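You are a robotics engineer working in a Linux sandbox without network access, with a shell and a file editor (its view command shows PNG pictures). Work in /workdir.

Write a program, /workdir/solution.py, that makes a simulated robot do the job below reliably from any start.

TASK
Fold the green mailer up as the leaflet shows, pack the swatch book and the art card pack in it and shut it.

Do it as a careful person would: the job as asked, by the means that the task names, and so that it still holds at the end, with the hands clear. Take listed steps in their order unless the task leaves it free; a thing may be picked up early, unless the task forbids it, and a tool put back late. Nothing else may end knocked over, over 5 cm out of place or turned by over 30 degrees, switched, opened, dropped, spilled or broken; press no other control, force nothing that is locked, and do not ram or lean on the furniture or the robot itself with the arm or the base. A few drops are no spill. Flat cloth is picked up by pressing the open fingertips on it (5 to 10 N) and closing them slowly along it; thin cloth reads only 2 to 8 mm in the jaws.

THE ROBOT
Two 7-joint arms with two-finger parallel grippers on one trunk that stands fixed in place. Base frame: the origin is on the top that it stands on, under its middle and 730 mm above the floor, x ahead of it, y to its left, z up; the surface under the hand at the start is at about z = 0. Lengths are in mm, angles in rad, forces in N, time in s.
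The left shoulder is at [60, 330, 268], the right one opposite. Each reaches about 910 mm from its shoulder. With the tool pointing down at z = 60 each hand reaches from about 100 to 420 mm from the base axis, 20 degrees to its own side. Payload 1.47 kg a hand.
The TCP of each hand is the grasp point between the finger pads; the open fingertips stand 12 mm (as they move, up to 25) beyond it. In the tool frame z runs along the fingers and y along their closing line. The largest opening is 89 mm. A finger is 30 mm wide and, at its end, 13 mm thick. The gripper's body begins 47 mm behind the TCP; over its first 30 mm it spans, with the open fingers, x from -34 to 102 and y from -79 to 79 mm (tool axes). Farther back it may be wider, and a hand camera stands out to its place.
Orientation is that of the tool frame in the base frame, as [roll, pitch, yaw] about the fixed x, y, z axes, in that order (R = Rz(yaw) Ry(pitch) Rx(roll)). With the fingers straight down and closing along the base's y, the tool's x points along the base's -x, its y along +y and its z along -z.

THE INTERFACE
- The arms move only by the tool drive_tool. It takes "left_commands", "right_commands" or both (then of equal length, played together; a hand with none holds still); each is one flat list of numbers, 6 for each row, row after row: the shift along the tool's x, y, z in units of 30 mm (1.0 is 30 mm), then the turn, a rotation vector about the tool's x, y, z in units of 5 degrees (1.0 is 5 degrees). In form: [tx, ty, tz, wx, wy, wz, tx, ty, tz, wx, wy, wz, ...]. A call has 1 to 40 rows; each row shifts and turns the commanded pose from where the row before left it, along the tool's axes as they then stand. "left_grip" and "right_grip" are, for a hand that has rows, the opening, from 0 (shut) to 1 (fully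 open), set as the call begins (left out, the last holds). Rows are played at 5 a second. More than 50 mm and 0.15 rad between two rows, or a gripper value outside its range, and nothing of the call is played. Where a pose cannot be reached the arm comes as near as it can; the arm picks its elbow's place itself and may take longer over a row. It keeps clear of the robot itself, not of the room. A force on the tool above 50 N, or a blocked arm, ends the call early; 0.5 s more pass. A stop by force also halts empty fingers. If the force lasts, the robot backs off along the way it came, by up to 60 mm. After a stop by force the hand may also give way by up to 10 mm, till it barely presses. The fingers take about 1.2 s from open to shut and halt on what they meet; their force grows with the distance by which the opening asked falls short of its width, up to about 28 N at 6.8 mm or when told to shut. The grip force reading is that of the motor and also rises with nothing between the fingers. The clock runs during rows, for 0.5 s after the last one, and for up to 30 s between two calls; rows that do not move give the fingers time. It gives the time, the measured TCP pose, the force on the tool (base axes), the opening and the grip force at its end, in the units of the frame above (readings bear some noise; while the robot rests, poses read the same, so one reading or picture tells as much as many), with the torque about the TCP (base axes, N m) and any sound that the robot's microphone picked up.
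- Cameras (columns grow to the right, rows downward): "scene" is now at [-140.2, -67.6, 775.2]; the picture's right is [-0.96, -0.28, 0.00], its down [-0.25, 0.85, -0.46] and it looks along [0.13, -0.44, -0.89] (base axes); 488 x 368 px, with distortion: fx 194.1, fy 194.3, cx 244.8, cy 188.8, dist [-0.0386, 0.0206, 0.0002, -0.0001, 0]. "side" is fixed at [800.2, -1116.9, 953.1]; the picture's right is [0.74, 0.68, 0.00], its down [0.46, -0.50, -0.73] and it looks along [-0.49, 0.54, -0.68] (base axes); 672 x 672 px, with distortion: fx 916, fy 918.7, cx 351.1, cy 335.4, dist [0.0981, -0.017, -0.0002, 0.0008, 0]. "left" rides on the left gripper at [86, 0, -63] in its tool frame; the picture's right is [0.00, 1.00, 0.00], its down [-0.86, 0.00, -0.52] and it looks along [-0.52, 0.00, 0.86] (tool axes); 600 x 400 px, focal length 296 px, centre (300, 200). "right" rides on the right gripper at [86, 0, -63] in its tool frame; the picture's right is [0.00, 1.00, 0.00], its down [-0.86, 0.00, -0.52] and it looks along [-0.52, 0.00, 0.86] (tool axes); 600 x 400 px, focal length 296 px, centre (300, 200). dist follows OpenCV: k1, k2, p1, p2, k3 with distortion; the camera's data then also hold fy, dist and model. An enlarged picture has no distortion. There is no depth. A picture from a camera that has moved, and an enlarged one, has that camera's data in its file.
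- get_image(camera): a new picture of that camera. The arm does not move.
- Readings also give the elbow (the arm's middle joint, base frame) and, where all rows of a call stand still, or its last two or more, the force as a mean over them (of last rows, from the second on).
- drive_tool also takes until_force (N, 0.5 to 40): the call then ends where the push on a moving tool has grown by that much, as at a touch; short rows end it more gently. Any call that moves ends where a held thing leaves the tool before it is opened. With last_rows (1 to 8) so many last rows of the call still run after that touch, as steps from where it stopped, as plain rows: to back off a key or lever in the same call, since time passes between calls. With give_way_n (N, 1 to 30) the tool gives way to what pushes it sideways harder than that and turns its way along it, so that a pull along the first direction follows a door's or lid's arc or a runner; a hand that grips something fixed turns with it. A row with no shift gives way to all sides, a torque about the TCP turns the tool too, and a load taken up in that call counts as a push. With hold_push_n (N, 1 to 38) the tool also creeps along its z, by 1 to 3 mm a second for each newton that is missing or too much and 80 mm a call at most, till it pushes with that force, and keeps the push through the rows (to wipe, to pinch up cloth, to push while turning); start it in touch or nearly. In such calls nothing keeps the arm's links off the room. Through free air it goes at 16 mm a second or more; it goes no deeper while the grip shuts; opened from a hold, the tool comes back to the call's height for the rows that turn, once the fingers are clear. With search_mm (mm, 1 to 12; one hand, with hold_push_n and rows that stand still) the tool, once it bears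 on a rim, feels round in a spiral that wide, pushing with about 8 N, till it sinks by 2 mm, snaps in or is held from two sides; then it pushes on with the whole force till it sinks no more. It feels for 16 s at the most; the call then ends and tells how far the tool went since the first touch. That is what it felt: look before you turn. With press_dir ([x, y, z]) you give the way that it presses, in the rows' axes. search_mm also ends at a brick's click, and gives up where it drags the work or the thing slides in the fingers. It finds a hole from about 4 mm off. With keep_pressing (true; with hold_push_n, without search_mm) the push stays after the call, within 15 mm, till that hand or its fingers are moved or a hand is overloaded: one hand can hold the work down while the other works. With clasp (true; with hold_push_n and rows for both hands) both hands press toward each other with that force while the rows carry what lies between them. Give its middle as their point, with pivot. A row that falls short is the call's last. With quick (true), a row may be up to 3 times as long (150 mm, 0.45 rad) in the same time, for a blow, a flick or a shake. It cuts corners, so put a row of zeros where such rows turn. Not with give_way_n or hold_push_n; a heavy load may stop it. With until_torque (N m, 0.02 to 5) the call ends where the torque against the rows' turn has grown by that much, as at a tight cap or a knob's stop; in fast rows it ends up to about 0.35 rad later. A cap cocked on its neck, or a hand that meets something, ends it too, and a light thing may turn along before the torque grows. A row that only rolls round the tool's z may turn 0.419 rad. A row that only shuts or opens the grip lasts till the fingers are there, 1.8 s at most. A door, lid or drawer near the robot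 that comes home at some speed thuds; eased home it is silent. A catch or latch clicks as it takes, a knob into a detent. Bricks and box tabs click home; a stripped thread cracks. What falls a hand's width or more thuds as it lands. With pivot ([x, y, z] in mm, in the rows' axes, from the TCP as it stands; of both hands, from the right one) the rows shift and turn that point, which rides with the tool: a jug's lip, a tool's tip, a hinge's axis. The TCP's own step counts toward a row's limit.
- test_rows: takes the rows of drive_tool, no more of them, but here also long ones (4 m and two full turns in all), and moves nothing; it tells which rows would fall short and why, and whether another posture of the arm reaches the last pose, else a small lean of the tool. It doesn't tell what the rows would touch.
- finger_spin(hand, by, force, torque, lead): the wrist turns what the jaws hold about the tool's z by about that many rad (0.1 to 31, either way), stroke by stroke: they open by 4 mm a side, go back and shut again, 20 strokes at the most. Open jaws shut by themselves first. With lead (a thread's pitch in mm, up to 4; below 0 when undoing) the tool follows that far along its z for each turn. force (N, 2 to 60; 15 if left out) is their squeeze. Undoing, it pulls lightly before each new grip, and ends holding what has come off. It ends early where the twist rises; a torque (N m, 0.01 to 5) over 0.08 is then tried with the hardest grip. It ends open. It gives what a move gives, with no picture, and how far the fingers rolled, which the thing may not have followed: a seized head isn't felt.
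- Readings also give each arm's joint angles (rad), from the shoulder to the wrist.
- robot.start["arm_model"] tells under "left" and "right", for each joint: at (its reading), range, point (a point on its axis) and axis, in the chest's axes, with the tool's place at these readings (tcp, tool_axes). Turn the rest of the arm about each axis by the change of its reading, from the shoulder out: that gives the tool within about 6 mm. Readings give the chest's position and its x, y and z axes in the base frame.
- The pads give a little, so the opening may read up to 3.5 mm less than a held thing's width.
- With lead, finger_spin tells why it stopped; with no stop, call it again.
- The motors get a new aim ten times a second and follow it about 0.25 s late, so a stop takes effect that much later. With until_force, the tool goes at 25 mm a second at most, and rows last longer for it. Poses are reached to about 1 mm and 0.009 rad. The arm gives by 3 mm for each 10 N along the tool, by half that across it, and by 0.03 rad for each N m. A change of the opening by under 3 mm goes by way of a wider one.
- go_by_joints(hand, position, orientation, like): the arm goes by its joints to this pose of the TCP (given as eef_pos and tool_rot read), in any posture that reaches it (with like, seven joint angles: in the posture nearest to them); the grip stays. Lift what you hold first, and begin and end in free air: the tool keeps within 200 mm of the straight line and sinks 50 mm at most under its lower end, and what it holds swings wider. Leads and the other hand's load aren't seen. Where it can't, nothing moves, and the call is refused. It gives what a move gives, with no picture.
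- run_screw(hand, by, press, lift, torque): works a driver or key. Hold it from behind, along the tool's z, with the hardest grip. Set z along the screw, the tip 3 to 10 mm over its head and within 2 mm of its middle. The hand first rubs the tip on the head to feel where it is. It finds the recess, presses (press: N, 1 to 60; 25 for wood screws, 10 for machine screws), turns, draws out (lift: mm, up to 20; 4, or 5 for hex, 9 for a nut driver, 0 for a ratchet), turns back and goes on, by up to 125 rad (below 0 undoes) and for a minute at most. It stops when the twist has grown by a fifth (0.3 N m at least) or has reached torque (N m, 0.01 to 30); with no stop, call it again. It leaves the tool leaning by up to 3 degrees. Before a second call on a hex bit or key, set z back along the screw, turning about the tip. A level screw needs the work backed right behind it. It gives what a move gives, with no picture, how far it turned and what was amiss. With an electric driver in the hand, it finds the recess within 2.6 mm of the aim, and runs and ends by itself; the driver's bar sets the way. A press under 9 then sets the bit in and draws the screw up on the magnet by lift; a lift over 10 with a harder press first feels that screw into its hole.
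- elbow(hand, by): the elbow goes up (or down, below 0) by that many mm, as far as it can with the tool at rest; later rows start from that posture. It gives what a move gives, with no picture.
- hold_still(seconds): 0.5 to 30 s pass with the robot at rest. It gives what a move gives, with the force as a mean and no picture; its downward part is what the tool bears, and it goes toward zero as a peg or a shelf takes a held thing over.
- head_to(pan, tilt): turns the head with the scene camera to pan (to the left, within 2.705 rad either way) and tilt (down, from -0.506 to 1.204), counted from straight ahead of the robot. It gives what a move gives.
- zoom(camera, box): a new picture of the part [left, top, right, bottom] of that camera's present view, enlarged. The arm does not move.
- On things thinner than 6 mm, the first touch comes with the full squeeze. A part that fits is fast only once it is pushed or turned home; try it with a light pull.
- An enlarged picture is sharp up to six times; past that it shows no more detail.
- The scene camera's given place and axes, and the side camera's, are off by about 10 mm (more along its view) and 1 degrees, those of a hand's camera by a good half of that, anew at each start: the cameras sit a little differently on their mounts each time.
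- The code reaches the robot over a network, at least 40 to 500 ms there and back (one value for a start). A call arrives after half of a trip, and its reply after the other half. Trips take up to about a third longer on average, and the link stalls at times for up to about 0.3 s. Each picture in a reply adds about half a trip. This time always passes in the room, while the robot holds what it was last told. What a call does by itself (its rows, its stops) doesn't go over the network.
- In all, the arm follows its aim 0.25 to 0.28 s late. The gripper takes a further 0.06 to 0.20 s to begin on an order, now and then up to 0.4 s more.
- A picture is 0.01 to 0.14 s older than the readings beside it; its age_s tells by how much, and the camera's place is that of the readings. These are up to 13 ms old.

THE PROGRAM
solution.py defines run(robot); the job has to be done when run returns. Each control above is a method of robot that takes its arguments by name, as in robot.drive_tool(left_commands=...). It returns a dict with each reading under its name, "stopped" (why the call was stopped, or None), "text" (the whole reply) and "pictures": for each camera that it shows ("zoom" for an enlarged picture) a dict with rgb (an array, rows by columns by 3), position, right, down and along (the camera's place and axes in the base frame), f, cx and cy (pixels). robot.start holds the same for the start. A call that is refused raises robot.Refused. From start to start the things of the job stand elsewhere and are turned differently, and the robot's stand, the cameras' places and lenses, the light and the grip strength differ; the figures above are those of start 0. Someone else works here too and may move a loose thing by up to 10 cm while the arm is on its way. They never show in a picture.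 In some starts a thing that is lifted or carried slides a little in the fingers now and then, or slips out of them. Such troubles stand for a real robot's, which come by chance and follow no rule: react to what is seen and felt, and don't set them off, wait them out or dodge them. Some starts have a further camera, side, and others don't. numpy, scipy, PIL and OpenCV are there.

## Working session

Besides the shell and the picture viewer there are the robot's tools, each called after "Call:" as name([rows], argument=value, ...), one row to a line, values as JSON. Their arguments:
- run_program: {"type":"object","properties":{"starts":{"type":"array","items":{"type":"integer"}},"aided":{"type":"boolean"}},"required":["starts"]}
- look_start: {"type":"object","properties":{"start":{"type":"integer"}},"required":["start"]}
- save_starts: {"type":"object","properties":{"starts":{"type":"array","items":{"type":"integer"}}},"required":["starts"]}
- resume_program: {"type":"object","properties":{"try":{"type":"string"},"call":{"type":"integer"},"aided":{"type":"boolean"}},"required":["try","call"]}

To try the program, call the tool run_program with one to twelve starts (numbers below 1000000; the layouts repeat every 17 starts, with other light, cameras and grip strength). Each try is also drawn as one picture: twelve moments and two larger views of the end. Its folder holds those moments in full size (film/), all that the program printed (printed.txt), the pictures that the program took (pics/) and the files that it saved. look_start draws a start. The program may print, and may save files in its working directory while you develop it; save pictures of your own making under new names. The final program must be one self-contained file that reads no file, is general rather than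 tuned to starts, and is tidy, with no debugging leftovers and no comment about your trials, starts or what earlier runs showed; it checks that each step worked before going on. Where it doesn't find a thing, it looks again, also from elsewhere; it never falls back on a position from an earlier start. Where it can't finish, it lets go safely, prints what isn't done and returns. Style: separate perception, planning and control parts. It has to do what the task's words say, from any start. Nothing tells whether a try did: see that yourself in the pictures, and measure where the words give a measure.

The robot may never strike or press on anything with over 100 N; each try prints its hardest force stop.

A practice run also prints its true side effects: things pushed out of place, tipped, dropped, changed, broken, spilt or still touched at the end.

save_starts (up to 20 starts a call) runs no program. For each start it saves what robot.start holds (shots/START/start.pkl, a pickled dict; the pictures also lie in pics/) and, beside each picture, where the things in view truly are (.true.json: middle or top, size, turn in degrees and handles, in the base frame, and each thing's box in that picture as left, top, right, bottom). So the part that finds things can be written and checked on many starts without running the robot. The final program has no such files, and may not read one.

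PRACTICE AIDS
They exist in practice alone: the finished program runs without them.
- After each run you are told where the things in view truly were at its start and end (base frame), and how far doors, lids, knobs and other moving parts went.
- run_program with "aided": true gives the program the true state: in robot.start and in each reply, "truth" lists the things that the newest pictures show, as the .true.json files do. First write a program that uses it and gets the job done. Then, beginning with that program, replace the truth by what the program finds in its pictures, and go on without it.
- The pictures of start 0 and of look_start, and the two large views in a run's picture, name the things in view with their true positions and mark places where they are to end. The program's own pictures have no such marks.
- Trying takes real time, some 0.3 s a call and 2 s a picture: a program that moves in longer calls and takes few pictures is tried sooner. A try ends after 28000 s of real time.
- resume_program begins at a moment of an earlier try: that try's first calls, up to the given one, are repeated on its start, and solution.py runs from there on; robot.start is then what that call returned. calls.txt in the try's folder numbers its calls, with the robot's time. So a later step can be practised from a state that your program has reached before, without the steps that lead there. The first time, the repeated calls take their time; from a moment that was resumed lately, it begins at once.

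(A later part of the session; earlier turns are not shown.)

```bash
cd /workdir && cat lib3.py lib4.py lib5.py lib6.py
```

```text
class Stop(Exception): pass
def go(b,h,way,**kw):
    r=b.move(h,way,**kw)
    if r['stopped'] and 'left the tool' in r['stopped']: print('left tool'); return go(b,h,way if isinstance(way,np.ndarray) else way[-1],**kw)
    if r['stopped'] or 'short' in r['text']: b.say(h,'STOP'); raise Stop
def run(robot):
    b=Bot(robot)
    try: job(b)
    except Stop: ang2(b)
    import pickle; pickle.dump(LOG,open('log.pkl','wb'))
def arms(s): return ('right','left')[::s]
def st(s,x,y,yaw): return station(x,y*s,90+(yaw-90)*s)
def wgrip(s): return wall_grip(-55*s,24,5)
def bear3(back=82,top=145):
    f=lambda a,v:np.interp(a,[0,90],v)
    return [ear_pose(1,back,a,tilt(0,f(a,[-8,-65]),f(a,[34,32])),f(a,[46,34]),f(a,[20,24])) for a in np.linspace(-42,top,13)]
def ears3(b,s,S,hb=104,hf=80,top=146):
    A,B=arms(s); G=wgrip(s); w=lambda P:S@mirror(P,s)
    go(b,A,held(S,hb,G),step=15); way=bear3(82,top); ang(b)
    ready(b,B,w(sh(way[0],X*35+Z*70))); go(b,B,[w(sh(way[0],X*20+Z*15)),w(way[0])],grip=0)
    go(b,B,[w(P) for P in way[:6]],step=12); b.say(B,'bear'); ang(b)
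    go(b,B,[w(P) for P in way[6:]],step=12); b.say(B,'bear'); ang(b)
    go(b,B,[w(P) for P in way[::-1][:5]]+[w(sh(way[8],X*45+Z*50))],step=20); ang(b)
    go(b,A,held(S,hf,G),step=15); way=[ear_pose(-1,hf,a,tilt(0,-90,8)) for a in np.linspace(-15,top,12)]
    go(b,B,[w(sh(way[0],Z*70+X*10)),w(way[0])]); go(b,B,[w(P) for P in way],step=12); b.say(B,'fear'); ang(b)
    go(b,B,[w(P) for P in way[::-1][:5]]+[w(sh(way[7],X*25+Z*70))],step=20); ang(b)
def side3(b,s,S,hw=88):
    A,B=arms(s); G=wgrip(s); w=lambda P:S@mirror(P,s)
    def ramp(a,out=0,ln=None):
        ln=np.interp(a,[15,45],[28,0]) if ln is None else ln
        R=rotv(X*np.radians(np.interp(a,[20,70],[0,12])))@tilt(-90,0,ln)
        return w(place(R,np.array([88.3+out,-4,1.5])+127*D(X,a),[0,13,24.4-26]))
    go(b,B,[sh(ramp(15,45),Z*70),ramp(15,45)])
    piv=np.array([-133.*s,0,0]); R=rotv(-Y*s*np.radians(7)); go(b,A,held(S@T(R,piv-R@piv),hw,G)); ang(b)
    go(b,B,ramp(16,0),step=12); go(b,A,held(S,hw,G)); ang(b)
    go(b,B,[ramp(a) for a in np.linspace(22,90,8)],step=12); b.say(B,'up'); ang(b)
    at=lambda x,z,o=60: w(place(tilt(-90,-90,12),[x+o/2,-4,z],[0,0,tip(o)]))
    go(b,B,[at(115,104,0)]); go(b,B,[at(104,104)],grip=60/89,still=3); ang(b)
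    for x,z in((72,104),(53,89),(44,67)):
        go(b,B,at(x,z),step=10); b.say(B,(x,z)); ang(b)
    for x,z,o in((46,44,56),(56,28,42),(68,20,27),(77,17,14),(80,17,0)):
        go(b,B,at(x,z,max(o,10)),grip=o/89,step=6,still=3); b.say(B,(x,z)); ang(b)
    P=at(70,17,30); go(b,B,P,grip=30/89,still=3); go(b,B,sh(P,-P[:3,2]*90)); ang2(b)
def back3(b,a0=58,N=30):
    M,W=getM(b); A,B='right','left'; ex,u=M[:3,0],M[:3,1]
    hold(b,A,W(-192,-10,3),rotv(Y*0.15)@lean(-ex,0),28,keep=False)
    H=W(-10,54,1.5); ft=[-16,0,24.4]
    def at(r,a,dz=0,ln=0,xm=0): return place(lean(u,ln),H+r*D(u,a)+2*D(u,a-90)+Z*dz+ex*xm,ft)
    P=at(222,a0,-35); ready(b,B,sh(P,u*12+Z*80),via=[260,-60]); go(b,B,sh(P,u*12),grip=0)
    go(b,B,[at(220,a,-35) for a in np.linspace(a0,85,4)]+[at(170,100,0,10),at(120,110,0,12),at(70,112,0,12),at(55,112,0,12)],step=15)
    go(b,B,[at(55,125,0,5),at(55,138),at(55,148,-4)],step=8)
    for a,dz in((155,-8),(158,-10),(161,-12),(163,-14)):
        go(b,B,at(55,a,dz),step=4); b.say(B,a); ang(b)
        if b.F(B)[2]>N: break
    go(b,B,[at(55,140),at(55,125,0,8),at(55,110,0,14),at(55,95,0,20),at(60,70,0,25)],step=12); ang(b)
    go(b,B,[at(120,66,0,25),at(200,70,0,15),at(260,72,0,0),sh(at(260,72,0,0),X*200)],step=20); unhold(b,A,100)
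    goto(b,B,T(b.cmd[B][:3,:3],[400,150,240]))
def nudge(b,s,S):
    A,B=arms(s); w=lambda x,y,z:S@mirror(place(tilt(0,0,8),[x,y,z],[0,0,24.4]),s)
    go(b,A,held(S,75,wgrip(s)))
    go(b,B,[w(165,20,115),w(165,115,115),w(122,115,112)]); go(b,B,w(122,52,112),step=10); ang(b)
    go(b,B,[w(122,90,112),w(170,90,115)],step=8); ang(b)
def dense(way,step=25,ang=0.1):
    out=[way[0]]
    for A,B in zip(way,way[1:]):
        w=Rot.from_matrix(A[:3,:3].T@B[:3,:3]).as_rotvec(); d=B[:3,3]-A[:3,3]
        n=max(1,int(np.ceil(max(np.linalg.norm(d)/step,np.linalg.norm(w)/ang))))
        out+=[T(A[:3,:3]@rotv(w*i/n),A[:3,3]+d*i/n) for i in range(1,n+1)]
    return out
def jac(h,q):
    Xx,ax,pt=fk(h,q); return Xx,np.vstack([np.cross(ax,Xx[:3,3]-pt).T/1000,ax.T]),pt
def qstep(h,q,P,n=2):
    for it in range(n):
        Xx,J,pt=jac(h,q); e=np.r_[(P[:3,3]-Xx[:3,3])/1000,Rot.from_matrix(P[:3,:3]@Xx[:3,:3].T).as_rotvec()]
        q=q+J.T@np.linalg.solve(J@J.T+1e-7*np.eye(6),e)
    return q,pt
def sim(h,q,way):
    Q=[];E=[]
    for P in dense(way,35,0.15):
        q,pt=qstep(h,q,P); Q.append(q);E.append(pt[3])
    return np.array(Q),np.array(E)
def family(h,P,n=10,d=0.2):
    q0,e=seed(h,P); out=[q0]
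    for sg in(1,-1):
        q=q0; prev=None
        for i in range(n):
            nv=np.linalg.svd(jac(h,q)[1])[2][-1]; nv=nv*sg*np.sign(nv[0]) if prev is None else nv*np.sign(nv@prev); prev=nv
            q,pt=qstep(h,q+nv*d,P,4)
            if (q<LO).any() or (q>HI).any(): break
            out=out+[q] if sg>0 else [q]+out
    return out
def pscore(h,Q,E):
    sg=1 if h=='left' else -1; ey=E[:,1]*sg
    return min((410-ey.max())/100,(E[:,0].min()+90)/100,(ey.min()-130)/100,np.minimum(Q-LO,HI-Q).min()*3,(E[:,2].min()-380)/100,Q[:,5].min()*2)-0.02*abs(Q[0,2])
def posture(h,way):
    best=max(((pscore(h,*sim(h,q,way)),q) for q in family(h,way[0])[::2]),key=lambda t:t[0])
    return best
def entry(h,P,z=130,via=None):
    s=np.array([60,330. if h=='left' else -330,0]); p=np.r_[P[:2,3] if via is None else via,0]; d=p-s; r=np.linalg.norm(d)
    p=s+d*max(1,320/r); p[2]=max(z,P[2,3]); return [T(upright(P[:3,:3]),p),T(P[:3,:3],np.r_[P[:2,3],p[2]]),P]
def enter(b,h,way,z=130,via=None):
    pre=entry(h,way[0],z,via); sc,q=posture(h,pre+way); print('posture',h,'%.2f'%sc,q)
    r=b.jump(h,pre[0],like=q.tolist()); go(b,h,pre[1:])
def shift(b,h,S0,S1,th,G):
    go(b,h,held(S1,th,G),step=15)
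def ears4(b,s,S,hb=104,hf=80,top=146,bk=82):
    A,B=arms(s); G=wgrip(s); w=lambda P:S@mirror(P,s)
    go(b,A,held(S,hb,G),step=15); way=[w(P) for P in bear3(bk,top)]; ex=S[:3,0]*s; ang(b)
    fw=[w(ear_pose(-1,hf,a,tilt(0,-90,8))) for a in np.linspace(-15,top,12)]
    p1=[sh(way[0],ex*35+Z*70),sh(way[0],ex*20+Z*15)]+way; p2=way[::-1][:5]+[sh(way[8],ex*45+Z*50)]
    p3=[sh(fw[0],Z*70+ex*10)]+fw; p4=fw[::-1][:5]+[sh(fw[7],ex*25+Z*70)]
    enter(b,B,p1+p2+p3+p4); go(b,B,p1[1:3],grip=0)
    go(b,B,way[:6],step=12); b.say(B,'bear'); ang(b)
    go(b,B,way[6:],step=12); b.say(B,'bear'); ang(b)
    go(b,B,p2,step=20); ang(b)
    go(b,A,held(S,hf,G),step=15)
    go(b,B,p3[:2]); go(b,B,fw[:-3],step=12); b.say(B,'fear'); ang(b); go(b,B,fw[-3:],step=8); b.say(B,'fear'); ang(b)
    go(b,B,p4,step=20); ang(b)
def ramp(a,out=0):
    R=rotv(X*np.radians(np.interp(a,[20,70],[0,12])))@tilt(-90,0,np.interp(a,[15,45],[28,0]))
    return place(R,np.array([88.3+out,-4,1.5])+127*D(X,a),[0,13,24.4-26])
def roller(x,z,o,ln=12,y=-4): return place(tilt(-90,-90,ln),[x+o/2,y,z],[0,0,tip(o)])
def side4(b,s,S,hw=88):
    A,B=arms(s); G=wgrip(s); w=lambda P:S@mirror(P,s); at=lambda *a:w(roller(*a))
    go(b,A,held(S,hw,G),step=15)
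    up=[w(ramp(a)) for a in np.linspace(22,90,8)]
    enter(b,B,[sh(w(ramp(15,45)),Z*70),w(ramp(15,45))]+up+[at(72,104,60),at(44,67,60),at(77,20,16,35,26)],z=150); go(b,B,w(ramp(15,45)),grip=0)
    piv=np.array([-133.*s,0,0]); R=rotv(-Y*s*np.radians(7)); go(b,A,held(S@T(R,piv-R@piv),hw,G)); ang(b)
    go(b,B,w(ramp(16,0)),step=12); go(b,A,held(S,hw,G)); ang(b)
    go(b,B,up,step=12); b.say(B,'up'); ang(b)
    go(b,B,[at(115,104,0)]); go(b,B,[at(104,104,60)],grip=60/89,still=3); ang(b)
    go(b,B,[at(72,104,60),at(53,89,60),at(44,67,60)],step=10); b.say(B); ang(b)
    for x,z,o in((46,44,56),(56,28,42),(68,20,27)):
        go(b,B,at(x,z,o),grip=o/89,step=6,still=3); b.say(B,(x,z)); ang(b)
    lock(b,s,S)
def lock(b,s,S):
    A,B=arms(s); at=lambda x,z,o: S@mirror(roller(x,z,o,35,26),s)
    go(b,B,at(66,32,30),step=6,grip=30/89)
    go(b,B,at(77,26,16),grip=16/89,step=6,still=3); b.say(B); ang(b)
    for z in(21,18,15,12,9,6):
        go(b,B,at(77,z,16),step=2); b.say(B,z)
        if b.F(B)[2]>23: break
    ang(b); P=at(79,z,12); go(b,B,P,grip=11/89,step=2,still=3); b.say(B); ang(b)
    go(b,B,P,grip=0,step=2,still=3); b.say(B); ang(b)
    P=at(70,z+3,30); go(b,B,P,grip=30/89,still=3); ang(b); go(b,B,sh(P,-P[:3,2]*90)); ang2(b)
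def bear5(back=84,top=172):
    f=lambda a,v:np.interp(a,[0,90,170],v)
    return [ear_pose(1,back,a,tilt(0,f(a,[-8,-65,-75]),f(a,[34,32,36])),f(a,[46,34,30]),f(a,[20,24,24])) for a in np.linspace(-42,top,15)]
def fear5(wall=86,top=172):
    f=lambda a,v:np.interp(a,[0,90,170],v)
    return [ear_pose(-1,wall,a,tilt(0,f(a,[-90,-60,-20]),f(a,[8,10,10])),f(a,[33,33,28])) for a in np.linspace(-15,top,13)]
def wgrip(s): return wall_grip(-48*s,24,7)
def ears5(b,s,S,hb=104,hf=80,top=172,bk=84):
    A,B=arms(s); G=wgrip(s); w=lambda P:S@mirror(P,s)
    go(b,A,held(S,hb,G),step=15); way=[w(P) for P in bear5(bk,top)]; ex=S[:3,0]*s; ang(b)
    fw=[w(P) for P in fear5(hf,top)]
    p1=[sh(way[0],ex*35+Z*70),sh(way[0],ex*20+Z*15)]+way; p2=way[::-1][:8]+[sh(way[7],ex*45+Z*50)]
    p3=[sh(fw[0],Z*70+ex*10)]+fw; p4=fw[::-1][:7]+[sh(fw[6],ex*25+Z*70)]
    enter(b,B,p1+p2+p3+p4); go(b,B,p1[1:3],grip=0)
    go(b,B,way[:-3],step=12); b.say(B,'bear'); ang(b)
    for P in way[-3:]: go(b,B,P,step=8); b.say(B,'bear'); ang(b)
    go(b,B,p2,step=20); ang(b)
    go(b,A,held(S,hf,G),step=15)
    go(b,B,p3[:2]); go(b,B,fw[:-3],step=12); b.say(B,'fear'); ang(b)
    for P in fw[-3:]: go(b,B,P,step=8); b.say(B,'fear'); ang(b)
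    go(b,B,p4,step=20); ang(b)
def bear5(back=84,top=172):
    f=lambda a,v:np.interp(a,[0,80,130],v)
    return [ear_pose(1,back,a,tilt(f(a,[0,-35,-52]),f(a,[-8,-45,-57]),f(a,[34,33,34])),f(a,[46,35,31]),f(a,[20,30,36])) for a in np.linspace(-42,top,15)]
def side5(b,s,S,hw=88,far=133):
    A,B=arms(s); G=wgrip(s); w=lambda P:S@mirror(P,s); at=lambda *a:w(roller(*a))
    go(b,A,held(S,hw,G),step=15)
    up=[w(ramp(a)) for a in np.linspace(22,90,8)]
    enter(b,B,[sh(w(ramp(15,45)),Z*70),w(ramp(15,45))]+up+[at(72,104,60),at(44,67,60),at(77,20,16)],z=150); go(b,B,w(ramp(15,45)),grip=0)
    piv=np.array([-far*s,0,0]); R=rotv(-Y*s*43/(far+217)); go(b,A,held(S@T(R,piv-R@piv),hw,G))
    go(b,B,w(ramp(16,0)),step=12); go(b,A,held(S,hw,G)); ang(b)
    go(b,B,up,step=12); b.say(B,'up'); ang(b)
    go(b,B,[at(115,104,0)]); go(b,B,[at(104,104,60)],grip=60/89,still=3)
    go(b,B,[at(72,104,60),at(53,89,60),at(44,67,60)],step=10); b.say(B); ang(b)
    for x,z,o in((46,44,56),(56,28,42),(68,20,27)):
        go(b,B,at(x,z,o),grip=o/89,step=6,still=3); b.say(B,(x,z)); ang(b)
    lock5(b,s,S)
def lock5(b,s,S):
    A,B=arms(s); at=lambda *a:S@mirror(roller(*a),s)
    for x,z,o,g in((75,18,17,14),(79,18,11,7),(80,18,10,0),(78,18,13,13)):
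        go(b,B,at(x,z,o),grip=g/89,step=6,still=4); b.say(B,(x,z)); ang(b)
    P=at(70,20,30); go(b,B,P,grip=30/89,still=3); ang(b); go(b,B,sh(P,-P[:3,2]*70)); ang(b)
    P=S@mirror(place(tilt(-90,-90,10),[84,0,66],[0,0,24.4]),s)
    go(b,B,sh(P,Z*12),grip=0,still=4); touch(b,B,-Z*20,3); b.say(B); ang(b)
    for i in range(4):
        r=go(b,B,sh(b.cmd[B],-Z*4),step=2); b.say(B)
        if b.F(B)[2]>26: break
    go(b,B,sh(P,Z*60)); ang2(b)
def pscore(h,Q,E):
    sg=1 if h=='left' else -1; ey=E[:,1]*sg
    return min((np.hypot(np.maximum(E[:,0]+70,0),np.maximum(480-ey,0)).min()-130)/100,(440-ey.max())/100,(E[:,0].min()+110)/100,(ey.min()-130)/100,np.minimum(Q-LO,HI-Q).min()*3,(E[:,2].min()-380)/100,Q[:,5].min()*2)-0.02*abs(Q[0,2])
def boxes(w):
    t=tip(w); o=w/2; B=[[-22,28,-51,51,-100,-47],[-31,36,-52,52,-165,-100],[-56,-30,-15,15,-124,-80],[70,108,-15,15,-100,-50],[31,80,-8,8,-130,-85],[-45,45,-45,45,-260,-160]]
    for s in(1,-1):
        for x,y0,y1,z0,z1 in((16,o,o+6.3,t-40,t),(8,o,o+13,t-40,t-8),(14,o,o+16,t-55,t-40),(14,o+4,o+30,t-68,t-54),(7,64,85,-76,-44),(7,50,70,-90,-72)):
            B.append([-x,x,*sorted((s*y0,s*y1)),z0,z1])
    return np.array(B,float)
BOX={'front':87,'back':84,**{k+n:90 for k in('bear','fear','outer','top','inner') for n in '+-'}}
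def tuck_pose(t,lid=0,cam=1,r=33,x=52,w=0):
    G=place(np.column_stack([Y*cam,np.cross(-X,Y*cam),-X]),[x,219.5+r,1.5],[0,0,tip(w)])
    return frames({'back':84,'lid':lid,'tuck':t})['tuck']@G
def wing_pose(a,lid=0,r=36,l=52,yaw=0,dn=20):
    F=frames({'back':84,'lid':lid,'wing+':a}); Lf=F['lid']; W=F['wing+']
    z=rotv(Z*np.radians(-yaw))@unit(-X-Z*np.tan(np.radians(dn))); x=unit(np.cross(Z,-z)); R=np.column_stack([x,np.cross(z,x),z])
    p=(W@[77+r,115.2+l,0,1])[:3]; out=-W[:3,2]; P=place(R,p+out*45,[0,0,24.4]); q=(FILL['wing+']@W.T)[:,:3]
    for i in range(6): P=sh(P,-out*(sdf(P,0,q).min()-1.5))
    return P
def brief(b,keys=('back','lid','tuck','wing+','wing-')):
    t={}
    for c in('side','scene'):
        b.look(c); t.update(b.truth)
    b.truth=t; f=folds(t); m=t.get('green mailer',{}); print('    ',' '.join(f'{k}={f[k]:.0f}' for k in keys if k in f),m.get('centre'),m.get('yaw'),m.get('tilt'))
def tuck(b,s,S,top=125,l0=0):
    A,B=arms(s); w=lambda P:S@mirror(P,s); ex=S[:3,0]*s
    go(b,A,held(S,87,wgrip(s)),step=15)
    way=[w(tuck_pose(t,l0+(-15-l0)*min(t/100,1),-1)) for t in np.linspace(0,top,7)]
    back=[w(tuck_pose(t,-10,-1)) for t in(top*0.8,top*0.55)]
    enter(b,B,[sh(way[0],ex*70+Z*15)]+way+back,z=210); go(b,B,sh(way[0],ex*70+Z*15),grip=0.6,still=2); go(b,B,way[0]); go(b,B,way[0],grip=0,still=6); b.say(B)
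    go(b,B,way[1:4],step=12); b.say(B); brief(b); go(b,B,way[4:],step=12); b.say(B); brief(b)
    go(b,B,back); go(b,B,back[-1],grip=0.3,still=4); go(b,B,sh(back[-1],ex*90)); brief(b)
def wing(b,s,S,top=155,new=True):
    A,B=arms(s); w=lambda P:S@mirror(P,s); ex=S[:3,0]*s; l0=folds(b.truth).get('lid',0)
    an=np.linspace(-30,top,10)
    way=[w(wing_pose(a,l0+np.interp(a,[-10,10,60,100,150],[0,10,10,0,-10]),yaw=np.interp(a,[0,90,160],[-15,0,15]))) for a in an]
    ready_=sh(way[0],ex*45); out=way[::-1][1:5]+[sh(way[5],ex*70)]
    if new: enter(b,B,[sh(ready_,Z*40),ready_]+way+out,z=200)
    go(b,B,ready_,grip=0,still=2)
    for i in(0,2,4,6,8):
        go(b,B,way[i:i+2],step=12); b.say(B,round(an[i+1])); brief(b)
    go(b,B,out); brief(b)
def park(b,h):
    s=1 if h=='left' else -1; P=b.cmd[h]
    go(b,h,T(P[:3,:3],[380,230*s,210])); goto(b,h,T(lean(Y*s,0),[380,260*s,210]))
def take(b,s,M,th,then=()):
    A,B=arms(s); G=wgrip(s); P=held(M,th,G); up=-P[:3,2]; pre=[sh(P,up*85-M[:3,1]*30),sh(P,up*48)]
    enter(b,A,pre+[P]+[held(S,th,G) for S in then]); go(b,A,pre[0],grip=0.5,still=2); go(b,A,[pre[1],P]); go(b,A,P,grip=0,still=6); b.say(A,'grip')
def leave(b,s,S):
    A,B=arms(s); P=b.cmd[A]; up=-P[:3,2]; go(b,A,P,grip=0.4,still=5); go(b,A,[sh(P,up*48),sh(P,up*85-S[:3,1]*40)]); park(b,A)
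def enter(b,h,way,z=130,via=None):
    P=way[0]; opts=[entry(h,P,z,via),[sh(P,-P[:3,2]*30+Z*max(0,z-P[2,3])),P]]
    res=[(posture(h,pre+way),pre) for pre in opts]; (sc,q),pre=max(res,key=lambda t:t[0][0]); print('posture',h,['%.2f'%r[0][0] for r in res],q)
    if sc<0: raise Stop
    r=b.jump(h,pre[0],like=q.tolist()); go(b,h,pre[1:])
def lid_pose(l,r=84,x=25,ln=8):
    p=(frames({'back':85,'lid':l})['lid']@[x,115.2+r,0,1])[:3]
    return place(lean(Y,ln),p,[-16,0,24.4])
def guide_pose(l,t,s,x=-22,off=0):
    p=(frames({'back':85,'lid':l,'tuck':t})['tuck']@[x,219.5+s,-off,1])[:3]
    return place(lean(-Y,45),p,[16,0,24.4]) if 0 else tipat(lean(-Y,45),p,(frames({'back':85,'lid':l,'tuck':t})['tuck'])[:3,2])
def tipat(R,p,n):
    return place(R,p,[16*np.sign(R[:,0]@n),0,24.4])
def close(b,S):
    A,B='right','left'; w=lambda P:S@P
    go(b,A,held(S,87,wgrip(1)),step=15); leave(b,1,S)
    stop=w(place(lean(-Y,45),[-22,-57,45],[-16,0,24.4]))
    g=[w(guide_pose(*a)) for a in((58,60,44,-22,12),(58,75,44),(58,88,44),(58,101,44),(64,102,44),(70,101,42),(78,96,30))]
    enter(b,A,[sh(stop,-S[:3,1]*25+Z*50),stop]+g,z=150); go(b,A,[sh(stop,-S[:3,1]*15),stop],grip=0)
    way=[w(lid_pose(l)) for l in np.linspace(-18,50,7)]
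    enter(b,B,[sh(way[0],Z*70)]+way+[w(lid_pose(96))],z=240); go(b,B,way[0],grip=0); brief(b)
    go(b,B,way[1:4],step=10); b.say(B); b.say(A); brief(b); go(b,B,way[4:],step=10); b.say(B); b.say(A); brief(b)
    go(b,A,[sh(stop,-S[:3,1]*40),sh(g[0],-S[:3,1]*35)]); go(b,B,w(lid_pose(58))); brief(b); go(b,A,g[0])
    for P in g[1:4]: go(b,A,P,step=6); b.say(A); brief(b)
    for l,P in zip((64,70,78),g[4:]):
        move2(b,{A:[P],B:[w(lid_pose(l))]},step=4); b.say(A); b.say(B); brief(b)
    go(b,A,sh(g[-1],-S[:3,1]*40+Z*30)); brief(b)
    for l in(88,94,98):
        go(b,B,w(lid_pose(l)),step=4); b.say(B); brief(b)
    go(b,B,sh(b.cmd[B],Z*80)); brief(b); b.r.hold_still(seconds=3); ang2(b)
def item_pose(c,yaw,w,ln=8,z=9,sd=0): return T(rotv(Z*np.radians(yaw)),[c[0],c[1],0])@place(lean(X,ln,1,sd),[0,0,z],[0,0,tip(w)])
def outward(h,P,r0=300):
    s=np.array([60,330. if h=='left' else -330,0]); d=np.r_[P[:2,3],0]-s; r=np.linalg.norm(d); return sh(P,d*max(0,r0/r-1))
def pack(b,h,name,S,x):
    getM(b,True); t=b.truth[name]; w=t['size'][1]; yb=np.degrees(np.arctan2(-S[1,1],-S[0,1])); opts=[]
    for yaw in(t['yaw'],t['yaw']+180):
      for ln in(0,12):
        for sd in(0,-10,10):
            Q=item_pose((S@[x,2,0,1])[:2],yb,w,ln,z=12.5)
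            P=item_pose(t['centre'],yaw,w,ln,9,sd); O=outward(h,P); way=[sh(O,Z*100),sh(O,Z*35),sh(P,Z*28),P,sh(P,Z*25),sh(O,Z*35),sh(O,Z*90),sh(Q,Z*90),Q]
            opts.append((posture(h,way)[0]-abs(sd)/200,way))
    way=max(opts,key=lambda o:o[0])[1]; print([round(float(o[0]),2) for o in opts]); Q=way[-1]
    enter(b,h,way,z=120); go(b,h,way[1:3],grip=0.85); go(b,h,way[3]); go(b,h,way[3],grip=0,still=6); b.say(h,'grip')
    go(b,h,way[4:8]); b.say(h,'over'); getM(b,True); print(b.truth[name]); go(b,h,sh(Q,Z*12)); touch(b,h,-Z*15,4); b.say(h,'down')
    go(b,h,b.cmd[h],grip=(w+5)/89,still=4); go(b,h,sh(b.cmd[h],Z*90)); M,W=getM(b); t=b.truth[name]; print((inv(M)@np.r_[t['centre'],1])[:3],t['yaw'],t['tilt']); park(b,h)
def straddle(l,t,d,s=None,w=None,psi=0,sd=0,bk=90):
    """rear fingertip on the lid d from the corner; front one on the tuck s from it (or opening w, lean psi)"""
    F=frames({'back':bk,'lid':l,'tuck':t}); a=(F['lid']@[0,219.5-d,0,1])[:3]
    if s is None: y=rotv(X*np.radians(psi))@Y
    else: c=(F['tuck']@[0,219.5+s,0,1])[:3]; w=np.linalg.norm(a-c); y=(a-c)/w
    z=np.cross(y,X); R=axes(rotv(y*np.radians(-sd))@z,y)
    low=16*np.sign(R[:,0]@z)
    return place(R,a,[low,w/2,tip(w)]),w
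def close(b,h,S):
    s=1 if h=='left' else -1; f=lambda *a,**k:(lambda P,w:(S@mirror(P,s),w))(*straddle(*a,**k))
    p1=[f(l,63,d,w=89,psi=p)[0] for l,d,p in((-22,18,0),(0,18,0),(15,22,0),(30,27,-3),(43,31,-6),(52,30,-8))]
    p2=[f(52,63,24,w=76,psi=-10),f(52,63,24,w=62,psi=-10),f(53,72,32,42),f(54,85,45,42),f(55,97,56,42),f(57,103,60,42),f(62,103,60,39),f(68,101,58,31)]
    w=p2[-1][1]; p3=[f(l,90,d,w=w,psi=p)[0] for l,d,p in((69,42,-4),(72,28,-4),(80,22,-4),(88,22,-4),(93,22,-4),(97,22,-4))]
    print([round(p[1]) for p in p2],[round(np.degrees(np.arcsin(p[0][2,1]))) for p in p2])
    enter(b,h,[sh(p1[0],Z*30)]+p1+[p[0] for p in p2]+p3,z=200); go(b,h,p1[0],grip=1); brief(b)
    go(b,h,p1[1:4],step=8); b.say(h); brief(b); go(b,h,p1[4:],step=8); b.say(h); brief(b)
    for P,w in p2: go(b,h,P,grip=w/89,step=6); b.say(h); brief(b)
    for P in p3: go(b,h,P,step=6); b.say(h); brief(b)
    go(b,h,sh(P,Z*80)); brief(b); b.r.hold_still(seconds=3); ang2(b)
def on_lid(l,c,d,w):
    bk=np.interp(l,[0,20],[88,90])
    return frames({'back':bk,'lid':l})['lid']@place(axes(-Y,-Z),[0,219.5-d,1.5+c],[0,0,tip(w)])
def close(b,h,S,L=66):
    s=1 if h=='left' else -1; m=lambda P:S@mirror(P,s); f=lambda *a,**k:(lambda P,w:(m(P),w))(*straddle(*a,**k))
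    p1=[(m(on_lid(0,c,d,w)),w) for c,d,w in((9,-45,44),(9,0,44),(10,24,40),(7,30,26),(3.5,32,14),(1.5,32,7))]
    sw=[m(on_lid(l,1.5,32,7)) for l in np.linspace(10,L,6)]
    p2=[f(L,t,31,31) for t in(160,142,124,106)]+[f(L+2,95,27,w=56,psi=12),f(L+3,95,25,w=66,psi=0)]
    p3=[f(l,90,d,w=66,psi=p)[0] for l,d,p in((76,24,-4),(84,22,-4),(90,22,-4),(95,22,-4),(99,22,-4))]
    print([round(p[1]) for p in p2],[round(np.degrees(np.arcsin(p[0][2,1]))) for p in p2],leaf(sw))
    enter(b,h,[p[0] for p in p1]+sw+[p[0] for p in p2]+p3,z=200); go(b,h,p1[0][0],grip=44/89,still=4); brief(b)
    for P,w in p1[1:]: go(b,h,P,grip=w/89 if w>8 else 0,step=6,still=2); b.say(h); brief(b)
    go(b,h,sw[:3],step=8); b.say(h); brief(b); go(b,h,sw[3:],step=8); b.say(h); brief(b)
    for P,w in p2: go(b,h,P,grip=w/89,step=6); b.say(h); brief(b)
    for P in p3: go(b,h,P,step=6); b.say(h); brief(b)
    go(b,h,sh(P,Z*80)); brief(b); b.r.hold_still(seconds=3); ang2(b)
def by_wing(c,d,w,dn=18,ln=55,bk=85,lid=0):
    a=np.radians(dn); z=np.array([-np.cos(a),-np.sin(a),0]); x=np.array([-np.sin(a),np.cos(a),0])
    return frames({'back':bk,'lid':lid})['lid']@place(np.column_stack([x,np.cross(z,x),z]),[77-d,115.2+ln,1.5+c],[0,0,tip(w)])
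def wing_way(dn=18):
    push=[by_wing(c,d,0,dn) for c,d in((-32,-75),(-32,-28),(-14,-28),(6,-28),(20,-26),(30,-14),(34,0),(32,14),(28,22))]
    out=[by_wing(c,d,0,dn) for c,d in((34,0),(34,-25),(30,-48))]
    pinch=[(by_wing(c,d,w,dn),w) for c,d,w in((9,-42,44),(9,0,44),(10,24,40),(7,30,26),(5,32,18))]
    away=[by_wing(c,d,44,dn) for c,d in((9,30),(9,-50))]
    return push,out,pinch,away
def wing2(b,s,S,first=True):
    A,B=arms(s); m=lambda P:S@mirror(P,s); push,out,pinch,away=wing_way()
    enter(b,B,[m(P) for P in [sh(push[0],Z*40)]+push+out+[p[0] for p in pinch]],z=200)
    go(b,B,m(push[0]),grip=0,still=2)
    for i in(1,3,5,7):
        go(b,B,[m(P) for P in push[i:i+2]],step=10); b.say(B); brief(b)
    go(b,B,[m(P) for P in out]); go(b,B,m(pinch[0][0]),grip=44/89,still=4); brief(b)
    for P,w in pinch[1:]: go(b,B,m(P),grip=w/89 if w>8 else 0,step=6,still=2); b.say(B); brief(b)
    go(b,B,[m(P) for P in away],grip=44/89,step=10); brief(b)
def close2(b,h,S):
    s=1 if h=='left' else -1; m=lambda P:S@mirror(P,s); f=lambda *a,**k:(lambda P,w:(m(P),w))(*straddle(*a,**k))
    p2=[f(40,67,30,42),f(47,75,38,42),f(53,85,45,42),f(55,97,56,42),f(57,105,60,42),f(62,105,60,39),f(68,103,58,31)]
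    w=p2[-1][1]; p3=[f(l,90,d,w=w,psi=p)[0] for l,d,p in((69,42,-4),(72,28,-4),(80,22,-4),(88,22,-4),(92,22,-4),(96,22,-4))]
    print([round(p[1]) for p in p2],[round(np.degrees(np.arcsin(p[0][2,1]))) for p in p2])
    P=sh(p2[0][0],Z*40); enter(b,h,[P]+[p[0] for p in p2]+p3,z=200); go(b,h,P,grip=p2[0][1]/89,still=4); brief(b)
    for P,w in p2: go(b,h,P,grip=w/89,step=6); b.say(h); brief(b)
    for P in p3: go(b,h,P,step=6); b.say(h); brief(b)
    go(b,h,sh(P,Z*80)); brief(b); b.r.hold_still(seconds=3); ang2(b)
def close(b,h,S,L=68):
    s=1 if h=='left' else -1; m=lambda P:S@mirror(P,s); f=lambda *a,**k:(lambda P,w:(m(P),w))(*straddle(*a,**k))
    p1=[(m(on_lid(0,c,d,w)),w) for c,d,w in((9,-45,44),(9,0,44),(11,18,40),(13,27,30))]
    sw=[m(on_lid(10,13,28,30))]+[f(l,135,37,37)[0] for l in np.linspace(24,L,5)]
    p2=[f(L,120,35,34),f(L,104,32,30),f(L+1,95,27,w=56,psi=12),f(L+2,95,25,w=66,psi=0)]
    p3=[f(l,90,d,w=66,psi=p)[0] for l,d,p in((78,24,-4),(84,22,-4),(90,22,-4),(94,22,-4),(97,22,-4))]
    print([round(p[1]) for p in p2],[round(np.degrees(np.arcsin(p[0][2,1]))) for p in p2],leaf(sw))
    enter(b,h,[p[0] for p in p1]+sw+[p[0] for p in p2]+p3,z=200); go(b,h,p1[0][0],grip=44/89,still=4)
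    for P,w in p1[1:]: go(b,h,P,grip=w/89,step=6,still=2); b.say(h); brief(b)
    for i in(0,2,4): go(b,h,sw[i:i+2],step=8); b.say(h); brief(b)
    for P,w in p2: go(b,h,P,grip=w/89,step=6); b.say(h); brief(b)
    for P in p3: go(b,h,P,step=6); b.say(h); brief(b)
    go(b,h,sh(P,Z*80)); brief(b); b.r.hold_still(seconds=3); ang2(b)
```

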